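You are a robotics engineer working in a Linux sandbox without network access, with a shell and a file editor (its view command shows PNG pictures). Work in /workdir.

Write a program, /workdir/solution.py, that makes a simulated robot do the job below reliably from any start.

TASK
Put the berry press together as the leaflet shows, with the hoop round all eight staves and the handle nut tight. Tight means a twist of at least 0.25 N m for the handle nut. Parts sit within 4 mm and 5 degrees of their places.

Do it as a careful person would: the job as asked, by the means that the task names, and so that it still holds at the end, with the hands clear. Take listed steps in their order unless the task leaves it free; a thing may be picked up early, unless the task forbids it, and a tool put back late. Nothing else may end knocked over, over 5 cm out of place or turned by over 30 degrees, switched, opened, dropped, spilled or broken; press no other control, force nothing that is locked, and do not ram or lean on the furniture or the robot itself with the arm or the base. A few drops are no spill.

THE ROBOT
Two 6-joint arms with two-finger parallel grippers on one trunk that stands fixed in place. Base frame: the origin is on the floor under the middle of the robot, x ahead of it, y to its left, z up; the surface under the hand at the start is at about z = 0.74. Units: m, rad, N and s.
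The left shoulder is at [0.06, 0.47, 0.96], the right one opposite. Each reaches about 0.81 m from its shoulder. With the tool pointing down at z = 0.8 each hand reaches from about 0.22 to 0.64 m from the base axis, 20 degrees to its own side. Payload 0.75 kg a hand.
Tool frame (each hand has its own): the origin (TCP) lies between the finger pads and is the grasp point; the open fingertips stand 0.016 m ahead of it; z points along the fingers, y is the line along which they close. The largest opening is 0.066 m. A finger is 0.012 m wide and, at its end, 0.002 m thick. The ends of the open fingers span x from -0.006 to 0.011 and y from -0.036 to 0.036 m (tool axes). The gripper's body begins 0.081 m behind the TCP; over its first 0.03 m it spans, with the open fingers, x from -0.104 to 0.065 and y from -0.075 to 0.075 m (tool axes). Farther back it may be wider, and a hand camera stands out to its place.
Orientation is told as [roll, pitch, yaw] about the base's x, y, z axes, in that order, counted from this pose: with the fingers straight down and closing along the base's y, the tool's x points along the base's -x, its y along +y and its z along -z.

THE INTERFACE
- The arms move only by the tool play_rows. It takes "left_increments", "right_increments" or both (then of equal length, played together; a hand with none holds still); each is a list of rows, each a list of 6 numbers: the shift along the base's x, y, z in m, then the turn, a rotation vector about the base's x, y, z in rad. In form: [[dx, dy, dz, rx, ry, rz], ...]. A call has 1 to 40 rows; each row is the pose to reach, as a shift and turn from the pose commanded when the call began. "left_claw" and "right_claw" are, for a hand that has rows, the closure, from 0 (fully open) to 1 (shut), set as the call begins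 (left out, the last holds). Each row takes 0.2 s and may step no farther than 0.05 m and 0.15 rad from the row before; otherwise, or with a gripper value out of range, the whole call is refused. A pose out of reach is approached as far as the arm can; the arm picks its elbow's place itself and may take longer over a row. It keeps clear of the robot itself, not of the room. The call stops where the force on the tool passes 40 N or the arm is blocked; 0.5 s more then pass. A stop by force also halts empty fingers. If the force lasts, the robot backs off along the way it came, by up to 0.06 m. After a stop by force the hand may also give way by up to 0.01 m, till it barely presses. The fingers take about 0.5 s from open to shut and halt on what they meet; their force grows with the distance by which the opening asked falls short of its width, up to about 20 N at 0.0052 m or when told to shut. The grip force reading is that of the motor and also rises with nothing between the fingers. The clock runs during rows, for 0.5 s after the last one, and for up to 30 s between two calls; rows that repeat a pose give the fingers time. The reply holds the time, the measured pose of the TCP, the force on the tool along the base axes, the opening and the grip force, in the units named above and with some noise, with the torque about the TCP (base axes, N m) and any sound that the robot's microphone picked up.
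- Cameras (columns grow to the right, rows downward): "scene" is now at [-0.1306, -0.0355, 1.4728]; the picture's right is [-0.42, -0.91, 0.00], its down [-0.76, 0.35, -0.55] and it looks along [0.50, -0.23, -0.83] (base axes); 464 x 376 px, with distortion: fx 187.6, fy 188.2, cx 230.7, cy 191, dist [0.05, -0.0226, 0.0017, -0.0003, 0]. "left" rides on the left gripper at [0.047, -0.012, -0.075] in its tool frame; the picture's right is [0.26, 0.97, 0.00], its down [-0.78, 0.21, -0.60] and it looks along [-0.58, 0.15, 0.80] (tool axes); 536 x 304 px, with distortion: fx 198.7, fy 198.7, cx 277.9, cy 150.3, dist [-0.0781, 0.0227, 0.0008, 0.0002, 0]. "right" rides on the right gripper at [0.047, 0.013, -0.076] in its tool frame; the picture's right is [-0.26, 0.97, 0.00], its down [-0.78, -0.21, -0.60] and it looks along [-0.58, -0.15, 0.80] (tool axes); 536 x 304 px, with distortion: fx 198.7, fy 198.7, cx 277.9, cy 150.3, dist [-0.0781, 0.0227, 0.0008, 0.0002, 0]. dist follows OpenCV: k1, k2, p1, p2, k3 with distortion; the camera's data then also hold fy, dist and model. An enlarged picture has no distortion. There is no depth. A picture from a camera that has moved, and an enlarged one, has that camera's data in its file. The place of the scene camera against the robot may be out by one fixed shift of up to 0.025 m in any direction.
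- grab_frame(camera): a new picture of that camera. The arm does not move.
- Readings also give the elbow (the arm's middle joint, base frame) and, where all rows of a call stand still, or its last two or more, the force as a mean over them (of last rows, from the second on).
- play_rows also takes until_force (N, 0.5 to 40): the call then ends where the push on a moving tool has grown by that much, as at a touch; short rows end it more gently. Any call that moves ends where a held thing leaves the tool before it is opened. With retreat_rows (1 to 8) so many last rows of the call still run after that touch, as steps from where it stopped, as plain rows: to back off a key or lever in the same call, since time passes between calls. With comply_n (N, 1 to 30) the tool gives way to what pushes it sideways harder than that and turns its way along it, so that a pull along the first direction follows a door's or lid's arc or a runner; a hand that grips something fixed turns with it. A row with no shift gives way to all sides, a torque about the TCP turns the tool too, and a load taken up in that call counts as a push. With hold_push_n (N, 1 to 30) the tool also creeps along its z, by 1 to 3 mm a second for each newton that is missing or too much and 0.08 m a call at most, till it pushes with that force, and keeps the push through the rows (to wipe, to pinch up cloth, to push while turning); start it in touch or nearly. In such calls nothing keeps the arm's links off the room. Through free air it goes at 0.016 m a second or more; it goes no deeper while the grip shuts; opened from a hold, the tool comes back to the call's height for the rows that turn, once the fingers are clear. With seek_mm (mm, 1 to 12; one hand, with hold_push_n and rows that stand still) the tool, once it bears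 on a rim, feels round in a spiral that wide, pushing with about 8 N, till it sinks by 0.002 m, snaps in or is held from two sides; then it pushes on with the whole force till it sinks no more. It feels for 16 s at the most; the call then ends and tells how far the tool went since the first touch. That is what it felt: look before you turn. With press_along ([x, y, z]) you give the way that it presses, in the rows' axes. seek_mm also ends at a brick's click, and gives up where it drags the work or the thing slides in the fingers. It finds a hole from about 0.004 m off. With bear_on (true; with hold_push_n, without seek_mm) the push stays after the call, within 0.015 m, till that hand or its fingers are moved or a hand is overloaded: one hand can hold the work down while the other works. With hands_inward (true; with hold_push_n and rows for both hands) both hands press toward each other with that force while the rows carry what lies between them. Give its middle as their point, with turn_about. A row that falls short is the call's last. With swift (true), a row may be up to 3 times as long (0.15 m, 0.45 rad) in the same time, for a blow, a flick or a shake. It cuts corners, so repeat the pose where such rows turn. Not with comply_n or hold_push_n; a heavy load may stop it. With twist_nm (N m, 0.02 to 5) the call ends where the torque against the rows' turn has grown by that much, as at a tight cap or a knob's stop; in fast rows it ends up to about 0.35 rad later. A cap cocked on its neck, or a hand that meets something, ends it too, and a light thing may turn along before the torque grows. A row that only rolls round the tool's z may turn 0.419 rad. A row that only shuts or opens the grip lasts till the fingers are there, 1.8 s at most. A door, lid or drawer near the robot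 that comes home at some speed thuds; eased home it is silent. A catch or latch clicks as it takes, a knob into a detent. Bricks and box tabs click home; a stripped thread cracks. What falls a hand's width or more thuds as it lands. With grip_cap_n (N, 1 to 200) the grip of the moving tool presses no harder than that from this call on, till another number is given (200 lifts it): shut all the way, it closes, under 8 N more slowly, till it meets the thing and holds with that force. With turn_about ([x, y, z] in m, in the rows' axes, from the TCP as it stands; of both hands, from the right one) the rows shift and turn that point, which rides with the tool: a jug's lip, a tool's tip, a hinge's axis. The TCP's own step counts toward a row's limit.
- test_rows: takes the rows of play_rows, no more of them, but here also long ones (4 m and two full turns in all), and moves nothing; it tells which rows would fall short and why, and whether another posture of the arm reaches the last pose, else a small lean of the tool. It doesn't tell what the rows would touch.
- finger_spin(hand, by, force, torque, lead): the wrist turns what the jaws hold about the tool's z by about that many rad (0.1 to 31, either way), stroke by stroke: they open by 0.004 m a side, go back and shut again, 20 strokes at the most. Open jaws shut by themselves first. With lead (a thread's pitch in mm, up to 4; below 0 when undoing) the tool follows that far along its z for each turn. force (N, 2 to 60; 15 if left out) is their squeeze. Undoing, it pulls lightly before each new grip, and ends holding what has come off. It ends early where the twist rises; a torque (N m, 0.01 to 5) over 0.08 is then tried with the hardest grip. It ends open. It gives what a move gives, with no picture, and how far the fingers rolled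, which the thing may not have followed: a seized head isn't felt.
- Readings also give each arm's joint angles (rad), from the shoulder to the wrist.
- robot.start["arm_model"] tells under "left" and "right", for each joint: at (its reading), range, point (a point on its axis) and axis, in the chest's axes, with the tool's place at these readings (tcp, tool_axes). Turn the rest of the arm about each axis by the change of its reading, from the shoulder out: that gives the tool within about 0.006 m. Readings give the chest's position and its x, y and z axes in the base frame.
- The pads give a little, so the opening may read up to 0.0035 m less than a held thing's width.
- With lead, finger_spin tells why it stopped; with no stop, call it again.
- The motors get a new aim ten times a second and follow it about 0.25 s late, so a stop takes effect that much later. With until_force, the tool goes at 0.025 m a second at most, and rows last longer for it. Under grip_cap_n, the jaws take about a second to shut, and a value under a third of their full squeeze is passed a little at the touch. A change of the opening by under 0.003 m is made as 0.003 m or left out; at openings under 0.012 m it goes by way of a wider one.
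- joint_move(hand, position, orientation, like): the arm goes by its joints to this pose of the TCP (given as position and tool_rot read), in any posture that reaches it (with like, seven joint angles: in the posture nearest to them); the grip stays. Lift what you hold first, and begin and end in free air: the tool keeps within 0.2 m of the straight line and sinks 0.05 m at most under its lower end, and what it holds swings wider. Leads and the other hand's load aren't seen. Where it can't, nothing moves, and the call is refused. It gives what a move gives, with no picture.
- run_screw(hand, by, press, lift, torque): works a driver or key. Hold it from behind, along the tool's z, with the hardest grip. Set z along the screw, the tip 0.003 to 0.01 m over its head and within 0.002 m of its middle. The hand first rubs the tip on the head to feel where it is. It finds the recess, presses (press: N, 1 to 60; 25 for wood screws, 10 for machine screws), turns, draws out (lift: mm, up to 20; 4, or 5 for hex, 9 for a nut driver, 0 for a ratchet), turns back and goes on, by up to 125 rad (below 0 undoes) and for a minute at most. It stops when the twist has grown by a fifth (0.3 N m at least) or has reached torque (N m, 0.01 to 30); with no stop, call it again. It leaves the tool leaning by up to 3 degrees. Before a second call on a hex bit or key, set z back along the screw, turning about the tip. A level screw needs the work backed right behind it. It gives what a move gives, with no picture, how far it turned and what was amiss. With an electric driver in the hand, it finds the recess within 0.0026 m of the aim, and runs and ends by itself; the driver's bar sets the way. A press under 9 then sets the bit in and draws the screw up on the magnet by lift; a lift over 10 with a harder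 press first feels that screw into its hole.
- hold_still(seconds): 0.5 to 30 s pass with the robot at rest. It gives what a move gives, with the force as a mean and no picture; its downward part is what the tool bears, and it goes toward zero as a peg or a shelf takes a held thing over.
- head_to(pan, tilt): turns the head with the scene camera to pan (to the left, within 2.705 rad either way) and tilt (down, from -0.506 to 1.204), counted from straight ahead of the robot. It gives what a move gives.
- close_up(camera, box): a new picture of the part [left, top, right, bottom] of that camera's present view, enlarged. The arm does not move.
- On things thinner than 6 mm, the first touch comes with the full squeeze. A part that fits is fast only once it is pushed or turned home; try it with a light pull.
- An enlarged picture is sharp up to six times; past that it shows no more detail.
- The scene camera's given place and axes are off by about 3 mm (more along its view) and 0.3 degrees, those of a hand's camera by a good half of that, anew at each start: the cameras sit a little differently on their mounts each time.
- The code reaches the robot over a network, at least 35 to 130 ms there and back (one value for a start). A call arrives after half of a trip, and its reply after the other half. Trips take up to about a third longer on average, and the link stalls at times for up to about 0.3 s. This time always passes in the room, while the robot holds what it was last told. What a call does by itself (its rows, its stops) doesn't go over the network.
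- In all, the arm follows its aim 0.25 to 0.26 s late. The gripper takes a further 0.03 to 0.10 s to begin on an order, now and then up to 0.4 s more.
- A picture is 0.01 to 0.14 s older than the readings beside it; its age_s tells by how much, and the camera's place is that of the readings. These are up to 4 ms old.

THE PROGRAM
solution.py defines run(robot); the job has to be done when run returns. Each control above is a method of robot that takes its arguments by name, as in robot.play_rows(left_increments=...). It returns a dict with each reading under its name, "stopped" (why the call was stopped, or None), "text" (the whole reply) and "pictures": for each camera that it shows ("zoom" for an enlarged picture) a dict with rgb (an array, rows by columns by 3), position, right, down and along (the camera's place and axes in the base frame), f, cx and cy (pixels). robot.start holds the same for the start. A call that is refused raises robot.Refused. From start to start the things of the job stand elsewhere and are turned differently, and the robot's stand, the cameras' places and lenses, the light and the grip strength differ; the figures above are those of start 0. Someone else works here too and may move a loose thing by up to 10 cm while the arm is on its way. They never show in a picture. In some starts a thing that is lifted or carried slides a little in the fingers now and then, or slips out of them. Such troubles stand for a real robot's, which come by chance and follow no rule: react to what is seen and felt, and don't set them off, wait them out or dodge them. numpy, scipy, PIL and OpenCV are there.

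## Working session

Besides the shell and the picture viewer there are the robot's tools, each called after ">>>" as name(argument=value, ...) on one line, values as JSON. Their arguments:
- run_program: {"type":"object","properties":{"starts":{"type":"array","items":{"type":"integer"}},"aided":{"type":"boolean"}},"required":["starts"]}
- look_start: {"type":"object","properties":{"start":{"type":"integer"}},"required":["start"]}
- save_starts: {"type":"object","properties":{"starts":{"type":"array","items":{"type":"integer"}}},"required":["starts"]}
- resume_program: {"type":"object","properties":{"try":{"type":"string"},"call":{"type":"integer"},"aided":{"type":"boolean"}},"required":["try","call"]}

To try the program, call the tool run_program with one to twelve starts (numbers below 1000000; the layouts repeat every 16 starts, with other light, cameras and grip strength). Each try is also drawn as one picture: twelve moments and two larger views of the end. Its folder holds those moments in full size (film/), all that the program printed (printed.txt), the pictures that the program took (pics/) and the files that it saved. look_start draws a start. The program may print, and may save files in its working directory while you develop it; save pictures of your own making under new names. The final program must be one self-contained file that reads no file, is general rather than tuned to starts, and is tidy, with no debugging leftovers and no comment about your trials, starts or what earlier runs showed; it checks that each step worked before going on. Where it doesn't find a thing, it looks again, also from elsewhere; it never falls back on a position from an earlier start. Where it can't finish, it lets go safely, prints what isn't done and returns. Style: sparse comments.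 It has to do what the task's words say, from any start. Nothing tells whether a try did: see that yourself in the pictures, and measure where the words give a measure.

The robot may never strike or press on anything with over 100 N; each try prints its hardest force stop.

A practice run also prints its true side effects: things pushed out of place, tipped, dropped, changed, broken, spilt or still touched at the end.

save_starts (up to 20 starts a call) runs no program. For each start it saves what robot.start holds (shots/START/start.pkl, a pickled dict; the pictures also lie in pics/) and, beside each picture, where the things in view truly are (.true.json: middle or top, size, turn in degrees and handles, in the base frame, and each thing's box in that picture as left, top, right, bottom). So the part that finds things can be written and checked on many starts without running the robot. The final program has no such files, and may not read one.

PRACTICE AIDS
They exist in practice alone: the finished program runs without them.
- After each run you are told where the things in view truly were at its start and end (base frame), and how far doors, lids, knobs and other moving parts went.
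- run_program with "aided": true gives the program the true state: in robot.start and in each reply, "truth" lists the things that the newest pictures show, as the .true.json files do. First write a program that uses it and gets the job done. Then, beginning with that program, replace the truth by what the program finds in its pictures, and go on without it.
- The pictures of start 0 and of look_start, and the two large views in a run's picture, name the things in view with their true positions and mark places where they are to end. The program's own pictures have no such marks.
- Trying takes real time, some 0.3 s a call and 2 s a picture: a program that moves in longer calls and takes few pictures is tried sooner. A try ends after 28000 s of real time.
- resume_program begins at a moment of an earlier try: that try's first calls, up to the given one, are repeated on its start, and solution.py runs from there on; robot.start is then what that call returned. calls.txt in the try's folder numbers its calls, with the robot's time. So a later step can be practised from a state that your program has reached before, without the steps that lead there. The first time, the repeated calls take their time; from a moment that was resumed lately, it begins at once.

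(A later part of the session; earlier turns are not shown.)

```bash
cd /workdir; cat src/g_job.py
```

```text
# ---------------------------------------------------------------- the job

FLOOR, POCKET_TOP, NUT_HOME, SCREW_TOP = 35.5, 55, 193.5, 210
PITCH, KNOBS = 2 * MM, np.array([40.5, 0, 14.3]) * MM
TIGHT = 0.85  # N m as read at the wrist, whose friction accounts for up to half of it
STACK = [(SLEEVE, 70), (DISC, 28), (SPACER, 18), (SPACER, 18), (HEAD, 16), (RING, 8)]
ROUND_SEARCH = [(0, 0), (0, 0), (3, 0), (-3, 0), (0, 3), (0, -3), (4, 4), (-4, 4), (-4, -4), (4, -4)]
SEARCH = {STAVE: [(0, 0), (0, 2), (0, -2), (2, 0), (-2, 0), (0, 4), (0, -4), (2, 2), (-2, -2), (2, -2), (-2, 2), (0, 0)]}
SLIPS = sorted(itertools.product((0, 5.5, -4, 11), (0, 5, -5, 11, -11, 18, -18, 27, -27)), key=np.linalg.norm)
ELBOW_ROOM = Kind("room for a hand", Shape([drum(90, 0, 1)], step=0.05))


def leaflet_steps(base):
    """The leaflet's steps, each a kind and its seats."""

    def seat(z, mouth, top, yaw=0, out=0):
        return Site(base @ spin(Z, yaw * DEG) @ pose(np.array([out, 0, z]) * MM), mouth=(mouth - z) * MM, entry=(top + 20 - z) * MM)

    levels = FLOOR + np.cumsum([0] + [height for _, height in STACK[:-1]])
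    stack = [(kind, [seat(z, SCREW_TOP, SCREW_TOP)]) for (kind, _), z in zip(STACK, levels)]
    staves = [(STAVE, [seat(FLOOR, POCKET_TOP, POCKET_TOP, yaw, 58) for yaw in yaws]) for yaws in ((90, 45, 0, 315), (135, 180, 225, 270))]
    hoop = (HOOP, [seat(FLOOR + 80, FLOOR + 100, SCREW_TOP, 90)])
    return stack[:1] + staves + [hoop] + stack[1:] + [(NUT, [seat(SCREW_TOP - 4, SCREW_TOP, SCREW_TOP)])]


class Job:
    def __init__(self, robot):
        self.robot, self.head = robot, Head(robot)
        self.hands = [Hand(robot, name) for name in ("left", "right")]
        self.press, self.fixed, self.loose, self.placed = [], [], [], []
        self.area, self.steps, self.doubts, self.setbacks = np.zeros((0, 2)), [], [], []
        self.early_moves, self.twists, self.tight = 6, 0, False

    @property
    def things(self):
        return self.press + self.fixed + self.placed + self.loose

    @property
    def limbs(self):
        return [limb for hand in self.hands for limb in hand.limbs]

    # ------------------------------------------------------------ moving

    def travel(self, hand, goal, opening=None):
        self.park(*(other for other in self.hands if other is not hand))
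        self.drive(hand, goal, opening)

    def drive(self, hand, goal, opening=None):
        carried = hand_points(max(hand.gap, opening or 0))
        if hand.held:
            carried = np.vstack([carried, apply(hand.held.T, hand.held.kind.shape.points[::2])])
        hand.follow(route(hand, hand.q, goal, carried, Terrain(self.things)), opening)

    def park(self, *hands):
        for hand in hands:
            if np.abs(hand.q - hand.park).max() > 0.1:
                self.drive(hand, hand.park)

    # ------------------------------------------------------------ looking

    def get_bearings(self):
        """Finds the base, the leaflet and the parts, then has each hand look at the base from all round."""
        self.park(*self.hands)
        for _ in range(3):
            view = self.head.overview(self.limbs)
            seen = find_base(view)
            if seen is not None:
                break
        else:
            raise Trouble("the press's base is not to be seen")
        base = pose(np.r_[seen[:2, 3], TABLE], rot(Z * heading(seen)))
        self.head.correction = base @ inv(seen)
        view.T = self.head.correction @ view.T
        self.press = press_at(base)
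        self.fixed = [thing for thing in [find_leaflet(view, base)] if thing]
        self.note(discover(view, (RACK, PEG) + PARTS, self.things))
        self.calibration = Calibration(self.hands, base)
        for hand in self.hands:
            self.calibrate(hand)
        self.press = press_at(self.calibration.base)
        self.steps = leaflet_steps(self.calibration.base)
        self.search(PARTS)

    def calibrate(self, hand):
        base = self.press[0]
        options = lookouts(hand, base.centre + Z * 0.03, (0.22, 0.45), Terrain(self.things), TABLE + 0.2)
        visited, good = [hand.q], 0
        while good < 7:
            if len(visited) > 14 or not len(options):
                raise Trouble(f"the {hand.name} hand cannot make out the base")
            apart = norm((options[:, None] - np.array(visited)) * [2, 2, 1.5, 1.2, 1.2, 0.7]).min(1)
            visited.append(options[(apart * np.exp(-0.08 * norm(options - hand.q))).argmax()])
            self.travel(hand, visited[-1])
            hand.grip(0.066)
            view = hand.look(corners_of(self.press), 20 if good else 60)
            fit, start = sight_base(view, base.T, self.loose if good > 2 else [])
            if fit and fit.support > 0.68 and fit.seen > 200:
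                self.calibration.add(hand, view, fit, start)
                good += 1

    def note(self, found):
        self.fixed += [t for t in found if t.kind not in PARTS]
        self.loose += [t for t in found if t.kind in PARTS]
        corners = corners_of(self.loose + self.press)[:, :2]
        self.area = np.vstack([self.area, corners, corners * [0, 1] + [self.press[0].T[0, 3] - 0.205, 0]])

    def refit(self, view, thing, reaches):
        """Updates a loose thing from a view that bears it out; gives what the view shows."""
        seen = settle(view, thing, [t for t in self.things if t is not thing], reaches, prior([6, 6, 2], [0.5, 0.5, 10]))
        if seen.score > 0.55 and seen.shown > 0.3:
            thing.T, thing.rise = seen.T, seen.rise
        return seen

    def survey(self):
        self.park(*self.hands)
        view = self.head.overview(self.limbs)
        for thing in list(self.loose):
            seen = self.refit(view, thing, (3, 2, 1.3, 0.8))
            if seen.score < 0.55 and seen.shown > 0.4:
                self.loose.remove(thing)
        self.note(discover(view, PARTS, self.things))

    def missing(self, kinds):
        return [kind for kind in kinds if sum(t.kind is kind for t in self.loose + self.placed) < kind.count]

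    def search(self, kinds):
        """Looks over the table with the hands' cameras until all parts of these kinds are known."""
        for y, x in itertools.product((0.3, 0.05, -0.2, -0.5, -0.8), (0.33, 0.58)):
            if not self.missing(kinds):
                return
            hand, target = self.hands[y < 0], np.array([x, y, TABLE])
            options = lookouts(hand, target, (0.3, 0.45), Terrain(self.things), TABLE + 0.22)
            if len(options):
                steep = (hand.tool_at(options) @ hand.mount)[:, 2, 3] - 0.03 * norm(options - hand.q)
                self.travel(hand, options[steep.argmax()], 0.066)
                self.note(discover(hand.look(target + drum(0.2, 0, 0.08)), self.missing(PARTS), self.things))

    def sight_press(self, view, others=()):
        """The correction that takes the press to where a view has it."""
        belief = prior(1.2, 0.3, view.T, self.press[0].centre)
        fit = Fit([view], self.press + self.placed, belief, (3, 2, 1.3, 0.8), others=self.loose + list(others))
        return fit.motion if fit.support > 0.5 and fit.seen > 40 else np.eye(4)

    def local_fix(self, hand):
        return self.sight_press(hand.look(corners_of(self.press)), [hand.load] if hand.held else [])

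    def scene_of_press(self, others=()):
        view = self.head.look(corners_of(self.press + list(others)), self.limbs)
        view.T = inv(self.sight_press(view, others)) @ view.T
        return view

    def see_load(self, hand, *views):
        """Sees how the part lies in the fingers, allowing for a slip only where the pictures demand it."""
        views = [hand.look(corners_of([hand.load]), 18), *views]
        load, pads = hand.load, hand.tool @ pose(TIP / 2)
        down = pads[:3, 1] * pads[2, 1] - Z

        def fitted(T, reaches, shift, turn):
            belief = prior([shift, 0.7, shift], [0.6, turn, 0.8], pads, apply(T, load.kind.shape.centre)[0])
            fit = Fit(views, [Thing(load.kind, T)], belief, reaches, others=self.press + self.placed)
            return (fit.support * fit.seen + 4) / (fit.seen + 8) * (fit.seen > 0), fit.motion @ T

        support, T = fitted(load.T, (2.5, 1.5, 1, 0.8), 1.2, 0.8)
        needed = support + 0.06
        for drop, turn in SLIPS:
            if support > (0.87 if abs(drop) + abs(turn) < 7 else 0.8):
                break
            slipped = fitted(pose(down * drop * MM) @ pads @ spin(Y, turn * DEG) @ inv(pads) @ load.T, (4, 2.5, 1.5, 1, 0.8), 2, 3)
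            if slipped[0] > needed:
                needed, (support, T) = slipped[0] + 0.01, slipped
        if support > 0.45:
            hand.held.T = inv(hand.tool) @ T
        return support

    def check_load(self, hand, *views):
        name = hand.held.kind.name
        if hand.gap < EMPTY:
            raise Trouble(f"the {name} slipped out of the fingers")
        if not hand.grasp.fits(hand.gap) or self.see_load(hand, *views) <= 0.45:
            raise Trouble(f"the {name} does not lie in the fingers as it should")

    def look_at_work(self, hand):
        """Checks the load over the press from two sides; gives the correction of the press's place for this hand."""
        local, view = self.local_fix(hand), self.scene_of_press([hand.load])
        view.T = local @ view.T
        self.check_load(hand, view)
        return local

    # ------------------------------------------------------------ picking and placing

    def pick(self, move):
        hand, grasp, thing, skew = move.arm, move.grasp, move.source.thing, move.source.skew
        turn, opening = spin(Z, skew * DEG) @ move.turn, grasp.wide(skew)
        on_part = turn @ grasp.T
        self.travel(hand, hand.joints(backed(thing.T @ on_part, BACK[-1])), opening)
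        hand.servo(backed(thing.T @ on_part, BACK[-1]), within=(3, 3, 3))
        view = hand.look(np.vstack([corners_of([thing]), thing.centre + circle(0.07, 0, 8)]))
        if self.refit(view, thing, (7, 5, 3, 2, 1.3, 0.8)).score < 0.55:
            self.loose.remove(thing)
            raise Trouble(f"the {thing.kind.name} is not where it was")
        for other in self.loose:
            if other is not thing and norm(other.centre - thing.centre) < 0.15:
                self.refit(view, other, (4, 2.5, 1.5, 1))
        terrain = Terrain([t for t in self.things if t is not thing])
        if not np.isfinite(room_cost(hand, thing.T @ on_part, opening, terrain)):
            raise Trouble(f"there is no room for the fingers at the {thing.kind.name}")
        near = backed(raised(thing.T, thing.rise) @ on_part, 0.025)
        hand.slide(near)
        hand.servo(near, within=(1.5, 1.5, 3))
        if self.refit(hand.look(corners_of([thing])), thing, (3, 2, 1.3, 0.8)).score < 0.3:
            raise Trouble(f"the {thing.kind.name} has been moved")
        T = raised(thing.T, thing.rise)
        hand.take(T @ on_part, grasp)
        self.loose.remove(thing)
        hand.held = Thing(thing.kind, grasp.closed_on(inv(hand.tool) @ T @ turn))
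        hand.slide(raised(hand.tool, move.source.entry))
        self.check_load(hand)

    def best_turn(self, hand, sites):
        """Of the poses that the load may have at these sites, the easiest one to give it as it lies in the fingers."""
        places = np.array([site.T for site in sites])[:, None] @ spin(Z, SYMMETRY.get(hand.held.kind, ROUND))
        tools, terrain = raised(places @ inv(hand.held.T), 3 * MM), terrain_at(sites[0], hand.held.kind, self.things)
        costs = reach_cost(hand, tools, sites[0].entry, 0.12) + [[site.cost] for site in sites]
        best, least = None, np.inf
        for k in zip(*np.unravel_index(np.argsort(costs, axis=None), costs.shape)):
            if costs[k] >= least:
                break
            if (cost := costs[k] + room_cost(hand, tools[k], hand.grasp.loose, terrain, 0.5)) < least:
                best, least = k, cost
        if best is None:
            raise Trouble(f"the {hand.held.kind.name} cannot be set down as it is held")
        return sites[best[0]], places[best]

    def carry(self, hand, site):
        """Brings the load over a site; gives the pose it is to have there, and that pose as this hand has it."""
        for _ in range(4):
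            place, held = self.best_turn(hand, [site])[1], hand.held.T
            self.travel(hand, hand.joints(raised(place @ inv(held), site.entry)))
            if site.rest is None:
                local = self.look_at_work(hand)
            else:
                local = np.eye(4)
                self.check_load(hand)
            if norm(offset(hand.held.T, held)[3:]) < 4 * DEG:
                return place, local @ place
        raise Trouble(f"the {hand.held.kind.name} keeps turning in the fingers")

    def put_down(self, hand, site):
        aim = self.carry(hand, site)[1] @ inv(hand.held.T)
        hand.slide(raised(aim, 0.011))
        hand.servo(raised(aim, 0.009), hand.foot, (2, 2, 2))
        if hand.lower(aim, 0.007, 5) > 7 * MM:
            raise Trouble("something is in the way on the table")
        self.leave(hand, site)

    def leave(self, hand, site):
        thing = hand.let_go(hand.grasp.wide())
        self.loose.append(laid(thing.kind, thing.T, site.rest))

    def insert(self, hand, site):
        """Tries the load at the mouth of its seat, a little to one side each time it is held up, then lowers it home."""
        kind = hand.held.kind
        for aside in SEARCH.get(kind, ROUND_SEARCH):
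            seat, seen = self.carry(hand, site)
            aim = seen @ pose(np.r_[aside, 0] * MM) @ inv(hand.held.T)
            hand.slide(raised(aim, site.mouth + 0.005))
            hand.servo(raised(aim, site.mouth + 0.003), hand.foot, (0.7, 0.7, 1.8))
            if kind is NUT or hand.feel(raised(aim, site.mouth - 0.012), hand.foot, 6, 0.012, 1) < 4 * MM:
                if hand.lower(seen @ inv(hand.held.T), 0.004, 7) < (2.5 if kind is NUT else 4) * MM:
                    self.see_load(hand)
                    if (hand.load.T - seen)[2, 3] < 6 * MM:
                        hand.let_go()
                        return Thing(kind, seat)
            hand.slide(raised(aim, site.entry))
        raise Trouble(f"the {kind.name} does not go in")

    def put_on_hoop(self, hand, site):
        """Lowers the hoop over the staves' tongues to just above their shoulders, and lets it go there."""
        for _ in range(4):
            seat, seen = self.carry(hand, site)
            hand.slide(raised(seen @ inv(hand.held.T), site.mouth + 0.012))
            aim = self.look_at_work(hand) @ seat @ inv(hand.held.T)
            hand.servo(raised(aim, site.mouth + 0.004), hand.foot, (0.7, 0.7, 1.8))
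            hand.slide(raised(aim, site.mouth - 0.003), 0.015)
            past_tongue = pose(unit((aim - seat)[:3, 3] * [1, 1, 0]) * 2 * MM) @ aim
            hand.servo(raised(past_tongue, site.mouth - 0.005), hand.foot, (0.8, 0.8, 1.5))
            if hand.feel(raised(past_tongue, 0.005), hand.foot, 7, 0.012, 1) < 3 * MM:
                hand.servo(raised(aim, 0.002), hand.foot)
                seen = self.look_at_work(hand) @ seat
                error = offset(hand.load.T, seen)
                if error[2] < 6 * MM and norm(error[3:5]) < 3.5 * DEG:
                    hand.let_go(hand.grasp.width + 6 * MM)
                    return Thing(HOOP, seat)
            hand.slide(raised(aim, site.entry))
        raise Trouble("the hoop does not go over the staves")

    # ------------------------------------------------------------ the nut

    def find_nut(self):
        """The nut's pose on the screw, and how far it still has to go down."""
        self.park(*self.hands)
        self.placed = [t for t in self.placed if t.kind is not NUT]
        home = raised(self.press[0].T, NUT_HOME * MM)
        view, tries = self.scene_of_press([Thing(NUT, raised(home, 6 * MM))]), []
        for height, yaw in itertools.product((1, 6, 11), ROUND[:12]):
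            T = raised(home, height * MM) @ spin(Z, yaw)
            fit = Fit([view], [Thing(NUT, T)], prior([0.4, 0.4, 5], [0.3, 0.3, 10]), (4, 2.5, 1.5, 1, 0.7), others=self.press + self.placed)
            tries.append((fit.support, fit.motion @ T))
        support, T = max(tries, key=lambda t: t[0])
        self.nut_support = support
        if support < 0.45:
            raise Trouble("the handle nut is not to be seen on the screw")
        gap = (T - home)[2, 3]
        self.placed.append(Thing(NUT, pose(home[:3, 3] + Z * gap, rot(Z * heading(T)))))
        return self.placed[-1].T, gap

    def crank(self, nut, angle):
        """Runs the nut down by pushing one of its knobs round with the shut fingertips."""
        turned = np.r_[np.arange(0, angle + 75 * DEG, 10 * DEG), angle + 75 * DEG, angle + 55 * DEG]
        tips = (nut @ spin(Z, np.pi / 2 - turned) @ np.r_[KNOBS, 1])[:, :3] - np.outer(turned / (2 * np.pi) * PITCH, Z)
        terrain, options = Terrain(self.fixed), []
        for hand, lean, flip in itertools.product(self.hands, LEANS, (1, -1)):
            inward = unit((hand.shoulder - nut[:3, 3]) * [1, 1, 0])
            tools = pose(tips) @ backed(Grasp(0, np.cross(Z, inward), 0 * X, inward, lean, flip).T, -0.009)
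            lap = tools[:36:3]
            options.append(((reach_cost(hand, lap, 0.04) + room_cost(hand, lap, 0, terrain)).max() + lean / 30, hand, tools))
        cost, hand, tools = min(options, key=lambda option: option[0])
        if not np.isfinite(cost):
            raise Trouble("the handle is out of reach")
        self.travel(hand, hand.joints(raised(tools[0], 0.045)), 0)
        hand.servo(raised(tools[0], 0.025), within=(2, 2, 3))
        if hand.feel(tools[0], TIP, 8) > 4 * MM:
            raise Trouble("the fingers met something at the handle")
        hand.follow(hand.joints(tools[1:]))
        hand.slide(raised(hand.tool, 0.04))

    def twist(self, nut):
        """Turns the nut by its hub as far as one grip allows; tells whether it came tight."""
        turned = np.arange(57) * 6 * DEG
        helix = pose(np.outer(-turned / (2 * np.pi) * PITCH, Z)) @ spin(Z, -turned)
        terrain, options = Terrain(self.fixed), []
        for hand, grasp, half in itertools.product(self.hands, GRASPS[NUT], HALF):
            tools = nut @ spin(Z, half) @ helix @ grasp.T
            costs = reach_cost(hand, tools, 0.0)
            smooth = np.r_[True, np.abs(np.diff(hand.joints(tools), axis=0)).max(1) < 0.3]
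            n = np.cumprod(smooth & (costs < 9)).sum()
            if n > 7 and np.isfinite(room_cost(hand, tools[:n:4], grasp.wide(), terrain)).all():
                options.append((costs[:n].mean() + grasp.cost - 2 * np.log(n), hand, grasp, tools[:n]))
        if not options:
            self.crank(nut, 45 * DEG)
            return False
        _, hand, grasp, tools = min(options, key=lambda option: option[0])
        self.travel(hand, hand.joints(backed(tools[0], BACK[-1])), grasp.wide())
        hand.slide(backed(tools[0], 0.025))
        tools = self.local_fix(hand) @ tools
        hand.servo(backed(tools[0], 0.025), within=(1.5, 1.5, 3))
        hand.take(tools[0], grasp)
        path, torque, gingerly = hand.joints(tools @ inv(tools[0]) @ hand.tool)[1:], 0.0, False
        while len(path) and torque < TIGHT:
            if gingerly:
                hand.play(path[:1], pressing=True)
                path = path[1:]
            else:
                gingerly = hand.play(path[:12], twist_nm=0.3)
                path = path[norm(path - hand.q).argmin() + 1 if gingerly else 12:]
            torque = hand.reply[hand.name + "_torque"][2]
            gingerly = gingerly or torque > 0.35
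        hand.let_go()
        return torque >= TIGHT

    def tighten(self):
        self.twists += 1
        nut, gap = self.find_nut()
        if gap > 1.5 * MM:
            self.crank(nut, (gap - 0.3 * MM) / PITCH * 2 * np.pi)
        else:
            self.tight = self.twist(nut)

    # ------------------------------------------------------------ deciding

    def difficulty(self, kind, sites, things):
        return plan(self.hands, kind, sites, sites, things)[0] / 2

    def built_before(self, kind):
        """The parts still to be fitted that may stand on the press by the time one of this kind has its turn."""
        last = max(k for k, step in enumerate(self.steps) if step[0] is kind and step[1])
        return [Thing(k, seat.T) for k, seats in self.steps[:last + (kind is STAVE)] for seat in seats]

    def seats_for(self, kind):
        """The seats to fill next: the hardest one first, where its neighbours would get in the way."""
        seats = next(seats for k, seats in self.steps if k is kind and seats)
        if kind is NUT:
            return [Site(seats[0].T @ turn, mouth=seats[0].mouth, entry=seats[0].entry) for turn in spin(Z, ROUND[:12])]
        if len(seats) > 1:
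            built = self.press + self.placed
            costs = [self.difficulty(kind, [seat], built + [Thing(kind, s.T) for s in seats if s is not seat]) for seat in seats]
            if max(costs) > 2.5:
                return [seats[np.argmax(costs)]]
        return list(seats)

    def best_move(self, candidates, seats, things):
        kind, sources = candidates[0].kind, [site for thing in candidates for site in sites_of(thing)]
        cost, move = plan(self.hands, kind, sources, seats, things, doubts=self.doubts)
        if cost > REGRASP + 1.5:
            spots = free_spots(kind, {0} | {t.rest for t in candidates if t.rest}, things, self.area, self.hands)
            cost, move = plan(self.hands, kind, sources, seats, things, spots, doubts=self.doubts)
        return cost, move

    def aside(self, thing, avoid=()):
        """A move to a spot from which the thing can be fetched when its turn comes."""
        kind = thing.kind
        later = self.built_before(kind) + [Thing(ELBOW_ROOM, pose(t.centre * [1, 1, 0] + Z * TABLE)) for t in avoid]
        spots = free_spots(kind, {0, thing.rest or 0}, self.things + later, self.area, self.hands)
        if spots:
            seats = [Site(seat.T, entry=seat.entry) for k, seats in self.steps if k is kind for seat in seats] if kind is STAVE else self.seats_for(kind)
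            return plan(self.hands, kind, sites_of(thing), seats, self.things, spots, later, self.doubts)[1]

    def clearing_move(self, candidates):
        """A move that takes away a part that keeps the hands from one of these."""
        def freed(pair):
            return self.difficulty(pair[0].kind, sites_of(pair[0]), [t for t in self.things if t is not pair[1]]), norm(pair[0].centre - pair[1].centre)

        pairs = [(t, o) for t in candidates for o in self.loose if o is not t and norm(o.centre - t.centre) < 0.2]
        for thing, other in sorted(pairs, key=freed)[:4]:
            move = self.aside(other, [thing])
            if move:
                return move

    def early_move(self):
        """A move that fetches a part while the press does not yet bar the way to it."""
        for thing in self.loose:
            sites, fixed = sites_of(thing), self.press + self.fixed + self.placed
            later = self.difficulty(thing.kind, sites, fixed + self.built_before(thing.kind))
            if later > 6 and self.difficulty(thing.kind, sites, fixed) < later - 3:
                move = self.aside(thing) or self.clearing_move([thing])
                if move:
                    return move

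    def next_move(self, kind):
        candidates, seats = [t for t in self.loose if t.kind is kind], self.seats_for(kind)
        if not candidates:
            raise Trouble(f"no {kind.name} is to be seen")
        cost, move = self.best_move(candidates, seats, self.things)
        if cost > 16:
            clear = [t for t in self.things if t not in self.loose]
            if self.best_move(candidates, seats, clear)[0] < cost - 4:
                move = self.clearing_move(candidates) or move
        if move is None:
            raise Trouble(f"no {kind.name} is within reach")
        move.cost = cost
        return move

    # ------------------------------------------------------------ going on

    def advance(self):
        """Makes the next move of the leaflet's first step that is not yet done."""
        if any(t.kind is NUT for t in self.loose):
            self.steps[-1] = leaflet_steps(self.press[0].T)[-1]
        kind, seats = next((step for step in self.steps if step[1]), (None, None))
        if kind is None:
            return self.tighten()
        if not any(t.kind is kind for t in self.loose):
            self.search([kind])
        move = self.early_move() if kind is STAVE and self.early_moves else None
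        self.early_moves = self.early_moves - 1 if move else self.early_moves * (kind is not STAVE)
        move = move or self.next_move(kind)
        self.doubts.append((move.arm, move.grasp))
        self.pick(move)
        if move.target.rest is not None:
            self.put_down(move.arm, move.target)
        else:
            self.placed.append((self.put_on_hoop if kind is HOOP else self.insert)(move.arm, move.target))
            seats.remove(move.target if move.target in seats else seats[0])
            self.setbacks.clear()
        self.doubts.pop()

    def put_back(self, hand):
        """Sets the load down on a free spot by feel; just as it hangs, if it cannot be given a way to rest."""
        kind, hanging = hand.held.kind, pose(R=DOWN) @ hand.held.T
        spots = free_spots(kind, range(len(kind.rests)), self.things, self.area, [hand])
        if not spots:
            raise Trouble("there is no room on the table")
        height = TABLE + max(TIP[2], -apply(hanging, kind.shape.corners)[:, 2].min())
        spots += [Site(pose([*spot.T[:2, 3], height]) @ spin(Z, yaw) @ hanging, 0, cost=8) for yaw, spot in enumerate(spots)]
        for spot in spots:
            spot.cost += 1.5 * spot.rest + 4 * norm(spot.T[:3, 3] - self.press[0].centre)
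        spot, place = self.best_turn(hand, spots)
        self.travel(hand, hand.joints(raised(place @ inv(hand.held.T), 0.04)))
        hand.lower(place @ inv(hand.held.T), 0.012, 5)
        self.leave(hand, spot)

    def free_hands(self):
        reply = self.robot.hold_still(seconds=0.5)
        for hand in self.hands:
            hand.read(reply)
            if hand.held and hand.gap > EMPTY:
                self.put_back(hand)
            elif np.abs(hand.q - hand.park).max() > 0.1:
                hand.held = None
                hand.withdraw()
        self.park(*self.hands)

    def undone(self):
        if not self.steps:
            return ["nothing has been fitted"]
        return [f"{len(seats)} x {kind.name} not fitted" for kind, seats in self.steps if seats] + ["the handle nut is not tight"] * (not self.tight)


def run(robot):
    job, tidy = Job(robot), True
    for _ in range(90):
        if job.tight or job.twists > 15 or len(job.setbacks) > 9:
            break
        try:
            if not tidy:
                job.free_hands()
                if job.steps:
                    job.survey()
                tidy = True
            job.advance() if job.steps else job.get_bearings()
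        except (Trouble, robot.Refused) as setback:
            job.setbacks.append(setback)
            tidy = False
    try:
        job.free_hands()
    except (Trouble, robot.Refused) as setback:
        print(f"The hands could not be taken clear: {setback}.")
    if job.undone():
        print(f"Not done: {'; '.join(job.undone())}." + "".join(f" Last setback: {s}." for s in job.setbacks[-1:]))
    else:
        print("The press is together and its handle nut is tight.")
```

```bash
cd /workdir; cat src/f_hand.py src/e_plan.py
```

```text
# ---------------------------------------------------------------- the hands and their cameras

EMPTY = 2 * MM


def camera_pose(picture):
    axes = np.array([picture[k] for k in ("right", "down", "along")]).T
    return pose(picture["position"], Rotation.from_matrix(axes).as_matrix())


def pixels_of(lens, T, points):
    local = apply(inv(T), points)
    return local[:, :2] / local[:, 2:].clip(0.01) * lens["f"] + [lens["cx"], lens["cy"]]


def close_up(robot, camera, pixels, margin):
    size = np.array(robot.start["pictures"][camera]["rgb"].shape[1::-1])
    low, high = (pixels.min(0) - margin).clip(0, size), (pixels.max(0) + margin).clip(0, size)
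    half = size / 2 * np.clip(((high - low) / size).max(), 1 / 6, 1)
    middle = ((low + high) / 2).clip(half, size - half)
    return robot.close_up(camera=camera, box=np.r_[middle - half, middle + half].clip(0).tolist())["pictures"]["zoom"]


def corners_of(things):
    return np.vstack([apply(t.T, t.kind.shape.corners) for t in things])


class Hand(Arm):
    def __init__(self, robot, name):
        super().__init__(name)
        self.robot, self.lens = robot, robot.start["pictures"][name]
        self.slack, self.tint, self.held, self.grasp = np.zeros(6), None, None, None
        self.read(robot.start)
        self.given_mount = self.mount = inv(self.forward(self.q)) @ camera_pose(self.lens)

    def read(self, reply):
        turn = Rotation.from_euler("xyz", reply[self.name + "_tool_rot"]).as_matrix()
        self.q = self.inverse(pose(reply[self.name + "_position"], turn @ DOWN))
        self.gap, self.reply = reply[self.name + "_finger_gap"], reply

    @property
    def tool(self):
        return self.tool_at(self.q)

    @property
    def load(self):
        return Thing(self.held.kind, self.tool @ self.held.T)

    @property
    def foot(self):
        return self.held.T[:3, 3]

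    @property
    def fingers(self):
        return [Thing(kind, self.tool @ pose(Y * side * self.gap / 2)) for kind, side in zip(FINGERS, (1, -1))]

    @property
    def limbs(self):
        return self.fingers + [Thing(GRIPPER, self.tool), Thing(FOREARM, pose(self.shift) @ self.links(self.q + self.bias)[0])]

    def play(self, path, opening=None, pressing=False, **options):
        """Follows postures, one a row, aiming past them by the joints' play; tells why it stopped, if it did.

        While pressing, what the arm falls short by is kept as a push; the next plain move takes it back."""
        start, aims = self.q, [self.q + self.slack]
        slack = self.slack if pressing else self.slack.clip(-1.3 * PLAY, 1.3 * PLAY)
        for before, goal in itertools.pairwise([start, *path]):
            slack = slack + np.clip(3 * (goal - before), np.minimum(0, -0.9 * PLAY - slack), np.maximum(0, 0.9 * PLAY - slack))
            for n in itertools.count(2):
                T = self.forward(between := np.linspace(aims[-1], goal + slack, n))
                if (norm(offset(T[1:], T[:-1]).reshape(-1, 2, 3)) < [0.048, 0.145]).all():
                    break
            aims += list(between[1:])
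        if len(aims) > 41 or np.min(path, axis=0)[2] < 0.33:
            raise Trouble(f"the {self.name} arm cannot reach there")
        if opening is not None:
            options[self.name + "_claw"] = float(np.clip(1 - opening / 0.066, 0, 1))
        rows = offset(self.forward(np.array(aims[1:])), self.forward(aims[0]))
        self.read(self.robot.play_rows(**{self.name + "_increments": rows.tolist()}, **options))
        moved = self.q - start
        if self.reply["stopped"]:
            self.slack = self.slack * ("until_force" in options)
        elif np.abs(path[-1] - start).max() > (0.15 if pressing else 0.06):
            self.slack = slack
        elif pressing:
            self.slack = aims[-1] - self.q
        else:
            self.slack = np.clip(aims[-1] - self.q, -1.3 * PLAY, 1.3 * PLAY)
            self.slack += 0.6 * ramp(np.abs(moved), 0.0015, 0.006) * (np.sign(moved) * PLAY - self.slack)
        return self.reply["stopped"]

    def follow(self, path, opening=None):
        path = np.vstack([path, path[-1:]])
        for part in np.array_split(path, len(path) // 28 + 1):
            if self.play(part, opening):
                raise Trouble(f"the {self.name} arm was stopped on its way: {self.reply['stopped']}")
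            if norm(offset(self.tool, self.tool_at(part[-1]))[:3]) > 0.04:
                raise Trouble(f"the {self.name} arm fell short")

    def slide(self, T, speed=0.05, **options):
        """Moves the tool in a straight line."""
        step = offset(T, self.tool)
        n = min(30, int(max(norm(step[:3]) / speed / 0.2, norm(step[3:]) / 0.1)) + 1)
        return self.play(self.joints(nudged(self.tool, np.outer(np.arange(1, n + 1) / n, step))), **options)

    def miss(self, T, point):
        return (apply(self.tool, point) - apply(T, point))[0]

    def servo(self, T, point=TIP, within=(0.7, 0.7, 1.0), **options):
        """Corrects the tool until a point that rides with it lies within so many mm of its place."""
        for _ in range(5):
            if norm(self.miss(T, point) / within) < MM and norm(offset(self.tool, T)[3:]) < 0.9 * DEG:
                return
            if self.play([self.joints(T)], **options):
                return

    def feel(self, T, point, force, speed=0.025, patience=2):
        """Goes toward a pose until it is there or is held back; tells how far the point still has to go."""
        way = unit(-self.miss(T, point))

        def left():
            return -self.miss(T, point) @ way

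        def gives():
            """A short plain push, which takes up the joints' friction: that would pass for a touch."""
            before = left()
            self.slide(pose(-way * max(0, before - 3 * MM)) @ T, pressing=True)
            return before - left() > 1.3 * MM

        gives()
        for _ in range(25):
            before = left()
            if before < 2 * MM or not self.slide(T, speed, until_force=force, pressing=True) and left() < 3 * MM:
                break
            if before - left() < 4 * MM < left() + 2 * MM and not any(gives() for _ in range(patience)):
                break
        return left()

    def grip(self, opening):
        self.play([self.q] * 3, opening)

    def take(self, T, grasp):
        """Feels its way to a pose and shuts the fingers there."""
        if self.feel(T, TIP, 8) > 4 * MM:
            raise Trouble("the fingers met something on their way")
        self.servo(T, within=(1, 1, 1.2))
        self.grip(0)
        if not grasp.fits(self.gap):
            raise Trouble("the fingers missed their grip")
        self.grasp = grasp

    def lower(self, aim, beyond, force):
        """Lowers the load until it bears on something; tells how far above its aim it is."""
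        self.feel(raised(aim, -beyond), self.foot, force)
        return self.miss(aim, self.foot)[2]

    def let_go(self, opening=None):
        thing, self.held = self.held and self.load, None
        self.grip(opening or self.grasp.loose)
        self.slide(backed(self.tool, BACK[-1]))
        return thing

    def withdraw(self):
        """Loosens the fingers and backs them away from whatever they are near."""
        self.grip(min(0.066, self.gap + 6 * MM))
        for away in (backed(self.tool, 0.04), raised(self.tool, 0.04)):
            if np.isfinite(self.strain(self.joints(away), 0.15)):
                return self.slide(away)

    def look(self, points, margin=14):
        picture = close_up(self.robot, self.name, pixels_of(self.lens, self.tool @ self.mount, points), margin)
        self.q = self.inverse(camera_pose(picture) @ inv(self.given_mount))
        view = View(picture["rgb"], self.tool @ self.mount, picture["f"], (picture["cx"], picture["cy"]), self.fingers, self.tint)
        self.tint = view.tint if self.tint is None else self.tint
        return view


class Head:
    """The scene camera, turned to the table."""

    def __init__(self, robot):
        robot.head_to(pan=-0.2, tilt=0.92)
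        self.robot, self.lens = robot, robot.grab_frame(camera="scene")["pictures"]["scene"]
        self.correction, self.tint = np.eye(4), None

    def overview(self, blockers):
        grid = np.mgrid[ZONE[0, 0]:ZONE[1, 0]:20j, ZONE[0, 1]:ZONE[1, 1]:40j, TABLE:TABLE + 0.06:2j].reshape(3, -1).T
        pixels = pixels_of(self.lens, camera_pose(self.lens), grid)
        tile = np.array(self.lens["rgb"].shape[1::-1]) / 5.9
        cells, counts = np.unique((pixels - pixels.min(0)) // tile, axis=0, return_counts=True)
        boxes = [pixels] + [pixels.min(0) + tile * [cell, cell + 1] for cell in cells[counts > 12]]
        pictures = [close_up(self.robot, "scene", corners, 4) for corners in boxes]
        rgb, f, centre = mosaic(pictures)
        view = View(rgb, self.correction @ camera_pose(pictures[0]), f, centre, blockers)
        self.tint = view.tint
        return view

    def look(self, points, blockers, margin=6):
        picture = close_up(self.robot, "scene", pixels_of(self.lens, self.correction @ camera_pose(self.lens), points), margin)
        return View(picture["rgb"], self.correction @ camera_pose(picture), picture["f"], (picture["cx"], picture["cy"]), blockers, self.tint)


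class Calibration:
    """Finds the arms' joint errors, the cameras' mounts and the scene's shift from sightings of the base."""

    SPREAD = np.r_[np.array([20, 20, 8]) * MM, 0.5 * DEG, np.tile(np.r_[[2.5 * DEG] * 6, [1.5 * MM] * 3, [0.2 * DEG] * 3], 2)]

    def __init__(self, hands, base):
        self.hands, self.surveyed, self.x = hands, base, np.zeros(len(self.SPREAD))
        self.sightings = {hand: [] for hand in hands}

    def add(self, hand, view, fit, base):
        noise = inv(fit.info + prior(50, 10)) + inv(prior(0.4, 0.12, view.T, fit.pivot))
        middle = inv(base) @ pose(fit.pivot)
        self.sightings[hand].append((hand.q, inv(view.T) @ fit.motion @ pose(fit.pivot), middle, np.linalg.cholesky(inv(noise)).T))
        self.x = least_squares(self.misfit, self.x, loss="soft_l1", f_scale=2.5, max_nfev=12).x
        self.misfit(self.x)

    def misfit(self, x):
        errors = x * self.SPREAD
        self.base, misfits = self.surveyed @ spin(Z, errors[3]), [x]
        for hand, own in zip(self.hands, errors[4:].reshape(2, 12)):
            hand.shift, hand.bias, hand.mount = errors[:3], own[:6], nudged(hand.given_mount, own[6:])
            if self.sightings[hand]:
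                q, seen, middle, weight = map(np.array, zip(*self.sightings[hand]))
                misfits.append((weight @ offset(hand.tool_at(q) @ hand.mount @ seen, self.base @ middle)[..., None]).ravel())
        return np.concatenate(misfits)


def sight_base(view, base, others):
    """Fits the base in a view whose own pose may be far out; gives the fit and the pose it started from."""
    red = cv2.morphologyEx((view.colour("red") > 0.5).astype(np.uint8), cv2.MORPH_CLOSE, np.ones((5, 5)))
    labels = cv2.connectedComponents(red)[1]
    if not labels.any():
        return None, base
    patch = ndimage.binary_fill_holes(labels == np.bincount(labels[labels > 0]).argmax())
    tries, random = [], np.random.default_rng(0)
    for k in range(12):
        T = base @ pose(R=rot(random.normal(0, [2.5, 2.5, 4]) * DEG * (k > 0)))
        for _ in range(3 * (k != 1)):
            shown = view.mask([Thing(BASE, T)]) > view.mask(view.blockers + others)
            if shown.any():
                middle = T[:3, 3] + Z * 0.04
                pixel = view.project(middle) + (np.argwhere(patch).mean(0) - np.argwhere(shown).mean(0))[::-1]
                depth = view.f / view.scale(middle) * np.clip(shown.sum() / patch.sum(), 0.8, 1.25) ** 0.5
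                T = pose(apply(view.T, np.r_[(pixel - view.centre) / view.f, 1] * depth)[0] - middle) @ T
        for reaches in ((7, 5, 3.5, 2.5, 1.5), (3, 2, 1.3, 0.8)):
            start, fit = T, Fit([view], press_at(T), prior(10, 4), reaches, others=others)
            T = fit.motion @ T
        tries.append((fit, start))
        if fit.support > 0.8:
            break
    return max(tries, key=lambda t: t[0].support)


def lookouts(hand, target, distances, terrain, floor):
    """Postures from which a hand's camera has a point in clear view."""
    random = np.random.default_rng(0)
    n, to = 1500, target - hand.shoulder
    R = (spin(Z, np.arctan2(to[1], to[0]) + random.uniform(-1.2, 1.2, n)) @ spin(Y, random.uniform(-1.2, 0.2, n))
         @ pose(R=DOWN) @ spin(Z, random.uniform(-2.5, 2.5, n)))
    ahead = hand.mount[:3, 3] + np.outer(random.uniform(*distances, n), unit(np.array([-0.3, -5 * hand.mount[1, 3], 1])))
    q = hand.joints(pose(target) @ R @ pose(-ahead))
    q = q[hand.strain(q) < 1.5]
    points = hand.body(q, hand_points(0.066)[::3])
    roomy = np.min([terrain.clearance(points + shift * 0.03) for shift in (X, Y, -Y)], axis=0) >= 20
    return q[roomy & (points[..., 2].min(1) > floor)]


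# ---------------------------------------------------------------- grasps and plans

class Grasp:
    """The tool's pose on a part: jaws close along an axis, the fingertips at a point (mm), the tool leaning to one side."""

    def __init__(self, width, axis, tip, side, lean, flip, cost=0.0, skew=0):
        z = -np.cos(lean * DEG) * Z - np.sin(lean * DEG) * side
        R = np.array([np.cross(axis * flip, z), axis * flip, z]).T
        self.T, self.width, self.cost = pose(np.array(tip) * MM - R @ TIP, R), width * MM, cost
        self.skew = skew  # how far askew (degrees) a part may stand for the jaws to square it
        self.loose = min(0.066, self.width + 8 * MM)

    def wide(self, skew=0):
        return min(0.066, self.width + (16 + abs(skew) / 2) * MM)

    def fits(self, gap):
        return -4.5 * MM < gap - self.width < 3 * MM

    def closed_on(self, T):
        """Where a part that stood at T, in the tool's frame, lies once the jaws have centred and squared it."""
        pads = T @ self.T
        return pose(pads[:3, 3] * [1, 0, 1], rot(np.cross(pads[:3, 1], Y)) @ pads[:3, :3]) @ inv(self.T)


def grasps_on_top(width, axis, low, leans, beyond=0.0, at=0 * X, **options):
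    """Grasps from above whose lowest fingertip corner lies at a given height."""
    sides = [(lean, np.cross(Z, axis) * (np.sign(lean) or 1), np.sin(abs(lean) * DEG)) for lean in leans]
    return [Grasp(width, axis, at - side * beyond * sine + Z * (low + 5.5 * sine), side, abs(lean), flip, **options)
            for lean, side, sine in sides for flip in (1, -1)[:1 + bool(lean or at.any())]]


def grasps_from_side(width, axis, height, beyond, leans, cost):
    """Grasps that also take the part when it lies."""
    side = np.cross(Z, axis)
    return [Grasp(width, axis, -side * (beyond - 5.5 * abs(np.cos(lean * DEG))) + Z * height, side, lean, flip, cost)
            for lean in leans for flip in (1, -1)]


def bearing(degrees):
    return rot(Z * degrees * DEG) @ X


ROUND, HALF = np.arange(24) * 15 * DEG, np.array([0, np.pi])
LEANS, BOTH_WAYS = (0, 12, 24, 34, 44, 54), (0, 14, -14, 28, -28, 42, -42)
GRASPS = {
    STAVE: grasps_on_top(6, X, 84, LEANS + (49, 60, 68, 76), 7, skew=40) + grasps_on_top(33, Y, 85, LEANS + (64, 74), cost=0.7)
    + [grasp for width, axis, beyond in ((37, Y, 3.5), (12, X, 10)) for height, leans in ((68, (50, 62, 76, 90)), (40, (90, 110, 130)))
       for grasp in grasps_from_side(width, axis, height, beyond, leans, 1.0)],
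    SLEEVE: grasps_on_top(34, Y, 52, LEANS + (66,)) + grasps_from_side(34, Y, 48, 9, (50, 62, 76, 90, 115), 1.5),
    DISC: grasps_on_top(44, Y, 15, LEANS),
    SPACER: grasps_on_top(54, Y, 4, LEANS) + grasps_on_top(54, Y, 8, LEANS[2:], cost=0.7),
    HEAD: grasps_on_top(36, Y, 10.5, LEANS) + grasps_on_top(56, Y, 2.5, LEANS, cost=0.5),
    RING: grasps_on_top(32, Y, 2, LEANS),
    # A finger on a lug's end and one inside hold the hoop level by its upper half; the wall alone has to be held at full depth.
    HOOP: grasps_on_top(33.5, X, 7, BOTH_WAYS, at=X * 78.75)
    + [grasp for a in (45, 90, 135) for grasp in grasps_on_top(6, bearing(a), 1.5, BOTH_WAYS[:5], at=bearing(a) * 65, cost=2)],
    NUT: grasps_on_top(34, Y, 7, LEANS) + [grasp for a in (60, 120) for grasp in grasps_on_top(35, bearing(a), 11, LEANS, cost=1.5)],
}
GRASPS = {kind: [g for g in grasps if kind.shape.distance(apply(g.T, hand_points(g.loose))).min() > MM] for kind, grasps in GRASPS.items()}
SYMMETRY = {STAVE: HALF, HOOP: HALF, NUT: HALF}
BACK = np.array([0, 0.015, 0.035, 0.06])
REGRASP = 4.0


class Site:
    """A pose of a part: on the table in one of its ways of resting, or on the press, where it slides in from a mouth."""

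    def __init__(self, T, rest=None, thing=None, skew=0, mouth=0.0, entry=0.03, cost=0.0):
        self.T, self.rest, self.thing, self.skew = T, rest, thing, skew
        self.mouth, self.entry, self.cost = mouth, entry, cost


class Move:
    def __init__(self, arm, grasp, source, turn, target):
        self.arm, self.grasp, self.source, self.turn, self.target = arm, grasp, source, turn, target


def sites_of(thing):
    skews = (0, 13, -13, 26, -26, 40, -40) if thing.kind is STAVE and thing.rest == 0 else (0,)
    return [Site(thing.T @ spin(Z, skew * DEG), thing.rest, thing, skew, cost=abs(skew) / 13 + bool(skew)) for skew in skews]


def backed(T, distance):
    return T @ pose(np.multiply.outer(-np.asarray(distance), Z))


def reach_cost(arm, T, entry, leeway=0.0):
    """The cost of working at tool poses, as far as the joints and the tool's lean go."""
    q = arm.joints(np.array([T, backed(T, BACK[-1]), pose(np.multiply.outer(entry, Z)) @ T]))
    lean = np.arccos(-T[..., 2, 2].clip(-1, 1)).clip(0, 1.1)
    return np.where(np.abs(q - q[0]).max((0, -1)) < 1.1 + leeway, arm.strain(q, leeway).max(0) + lean ** 2, np.inf)


def room_cost(arm, T, opening, terrain, least=2):
    """The same, as far as the things round about go."""
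    clear = terrain.clearance(arm.body(arm.joints(backed(T[..., None, :, :], BACK)), hand_points(opening))).min(-1)
    return np.where(clear < least, np.inf, 5 * ramp(clear, 12, 2) ** 2)


def terrain_at(site, kind, things):
    """What the hand has to keep clear of at a site; at the hoop's seat a fingertip leans a stave aside."""
    return Terrain([t for t in things if t is not site.thing and not (kind is HOOP and site.rest is None and t.kind is STAVE)])


def plan(arms, kind, sources, targets, things, spots=(), later=(), doubts=()):
    """The cheapest chain of moves from a source to a target, by way of at most two spots on the table: its cost and first move.

    With things that will stand there later, the chain has to begin with a move to a spot."""
    sites, choices = [*sources, *targets, *spots], list(itertools.product(arms, GRASPS[kind]))
    turns = spin(Z, SYMMETRY.get(kind, ROUND))
    places, entries = np.array([s.T for s in sites])[:, None] @ turns, np.array([[s.entry] for s in sites])
    costs = np.full((len(sites), len(choices), len(turns)), np.inf)
    skews, own = np.array([(abs(s.skew), s.cost) for s in sites]).T
    for k, (arm, grasp) in enumerate(choices):
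        able = (skews <= grasp.skew) & ((places[:, 0, 2:] @ grasp.T @ np.insert(hand_points(grasp.wide())[::7], 3, 1, 1).T).min((1, 2)) > TABLE)
        costs[able, k] = reach_cost(arm, places[able] @ grasp.T, entries[able]) + own[able, None] + grasp.cost / 2 + 1.5 * doubts.count((arm, grasp))
    least, checked, terrains = costs.min(2), set(), {}
    a, b = len(sources), len(sources) + len(targets)
    while True:
        onward, trail, chains = least[a:b].min(0), [], []
        for _ in range(3 if spots else 1):
            total = least[:a] + onward
            site, choice = np.unravel_index(total.argmin(), total.shape)
            chain = [(site, choice)]
            for spot_for, choice_at in trail[::-1]:
                site = spot_for[choice]
                chain += [(b + site, choice), (b + site, choice := choice_at[site])]
            chains.append((total.min(), chain + [(a + least[a:b, choice].argmin(), choice)]))
            if spots:
                leaving = least[b:] + onward
                through = least[b:] + leaving.min(1)[:, None] + REGRASP
                trail.append((through.argmin(0), leaving.argmin(1)))
                onward = through.min(0)
        total, chain = min(chains[bool(later):], key=lambda c: c[0])
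        if not np.isfinite(total):
            return total, None
        if checked.issuperset(chain):
            (start, choice), (end, _) = chain[:2]
            return total, Move(*choices[choice], sites[start], turns[costs[start, choice].argmin()], sites[end])
        for site, choice in set(chain) - checked:
            (arm, grasp), key = choices[choice], sites[site].thing or site < b
            if key not in terrains:
                terrains[key] = terrain_at(sites[site], kind, [*things, *later] if site >= a else things)
            able = np.isfinite(costs[site, choice])
            opening = grasp.loose if a <= site < b else grasp.wide(sites[site].skew)
            costs[site, choice, able] += room_cost(arm, places[site, able] @ grasp.T, opening, terrains[key])
            least[site, choice] = costs[site, choice].min()
            checked.add((site, choice))


def free_spots(kind, rests, things, area, arms):
    """Poses on the table with room round them, closer together where both arms reach."""
    terrain, edges = Terrain(things), ConvexHull(area).equations
    grid = np.mgrid[0.26:0.66:0.02, -0.8:0.5:0.02, TABLE:TABLE + 1:2].reshape(3, -1).T
    grid = grid[(grid[:, :2] @ edges[:, :2].T + edges[:, 2]).max(1) < -0.015]
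    far = np.max([norm(grid - arm.shoulder) for arm in arms], axis=0)
    spots = []
    for index in rests:
        rest, period = kind.rests[index]
        shape, kept = apply(rest, kind.shape.corners) + Z * 2 * MM, np.zeros((1, 3))
        shape = np.vstack([shape, apply(rest, kind.shape.points[::4]) + Z * 2 * MM])
        poses = pose(grid)[:, None] @ spin(Z, np.arange(0, period or 0.1, (30 if index else 20) * DEG))
        clear = np.array([terrain.clearance(apply(T, shape)) for T in poses])
        for k in np.argsort(far - 0.1 * (clear.min(1) >= 28)):
            if clear[k].max() >= 20 and norm(kept - grid[k]).min() > np.clip(0.35 * (far[k] - 0.55), 0.03, 0.1):
                kept = np.vstack([kept, grid[k]])
                spots += [Site(T @ rest, index, cost=ramp(c, 28, 14)) for T, c in zip(poses[k], clear[k]) if c >= 14]
    return spots
```

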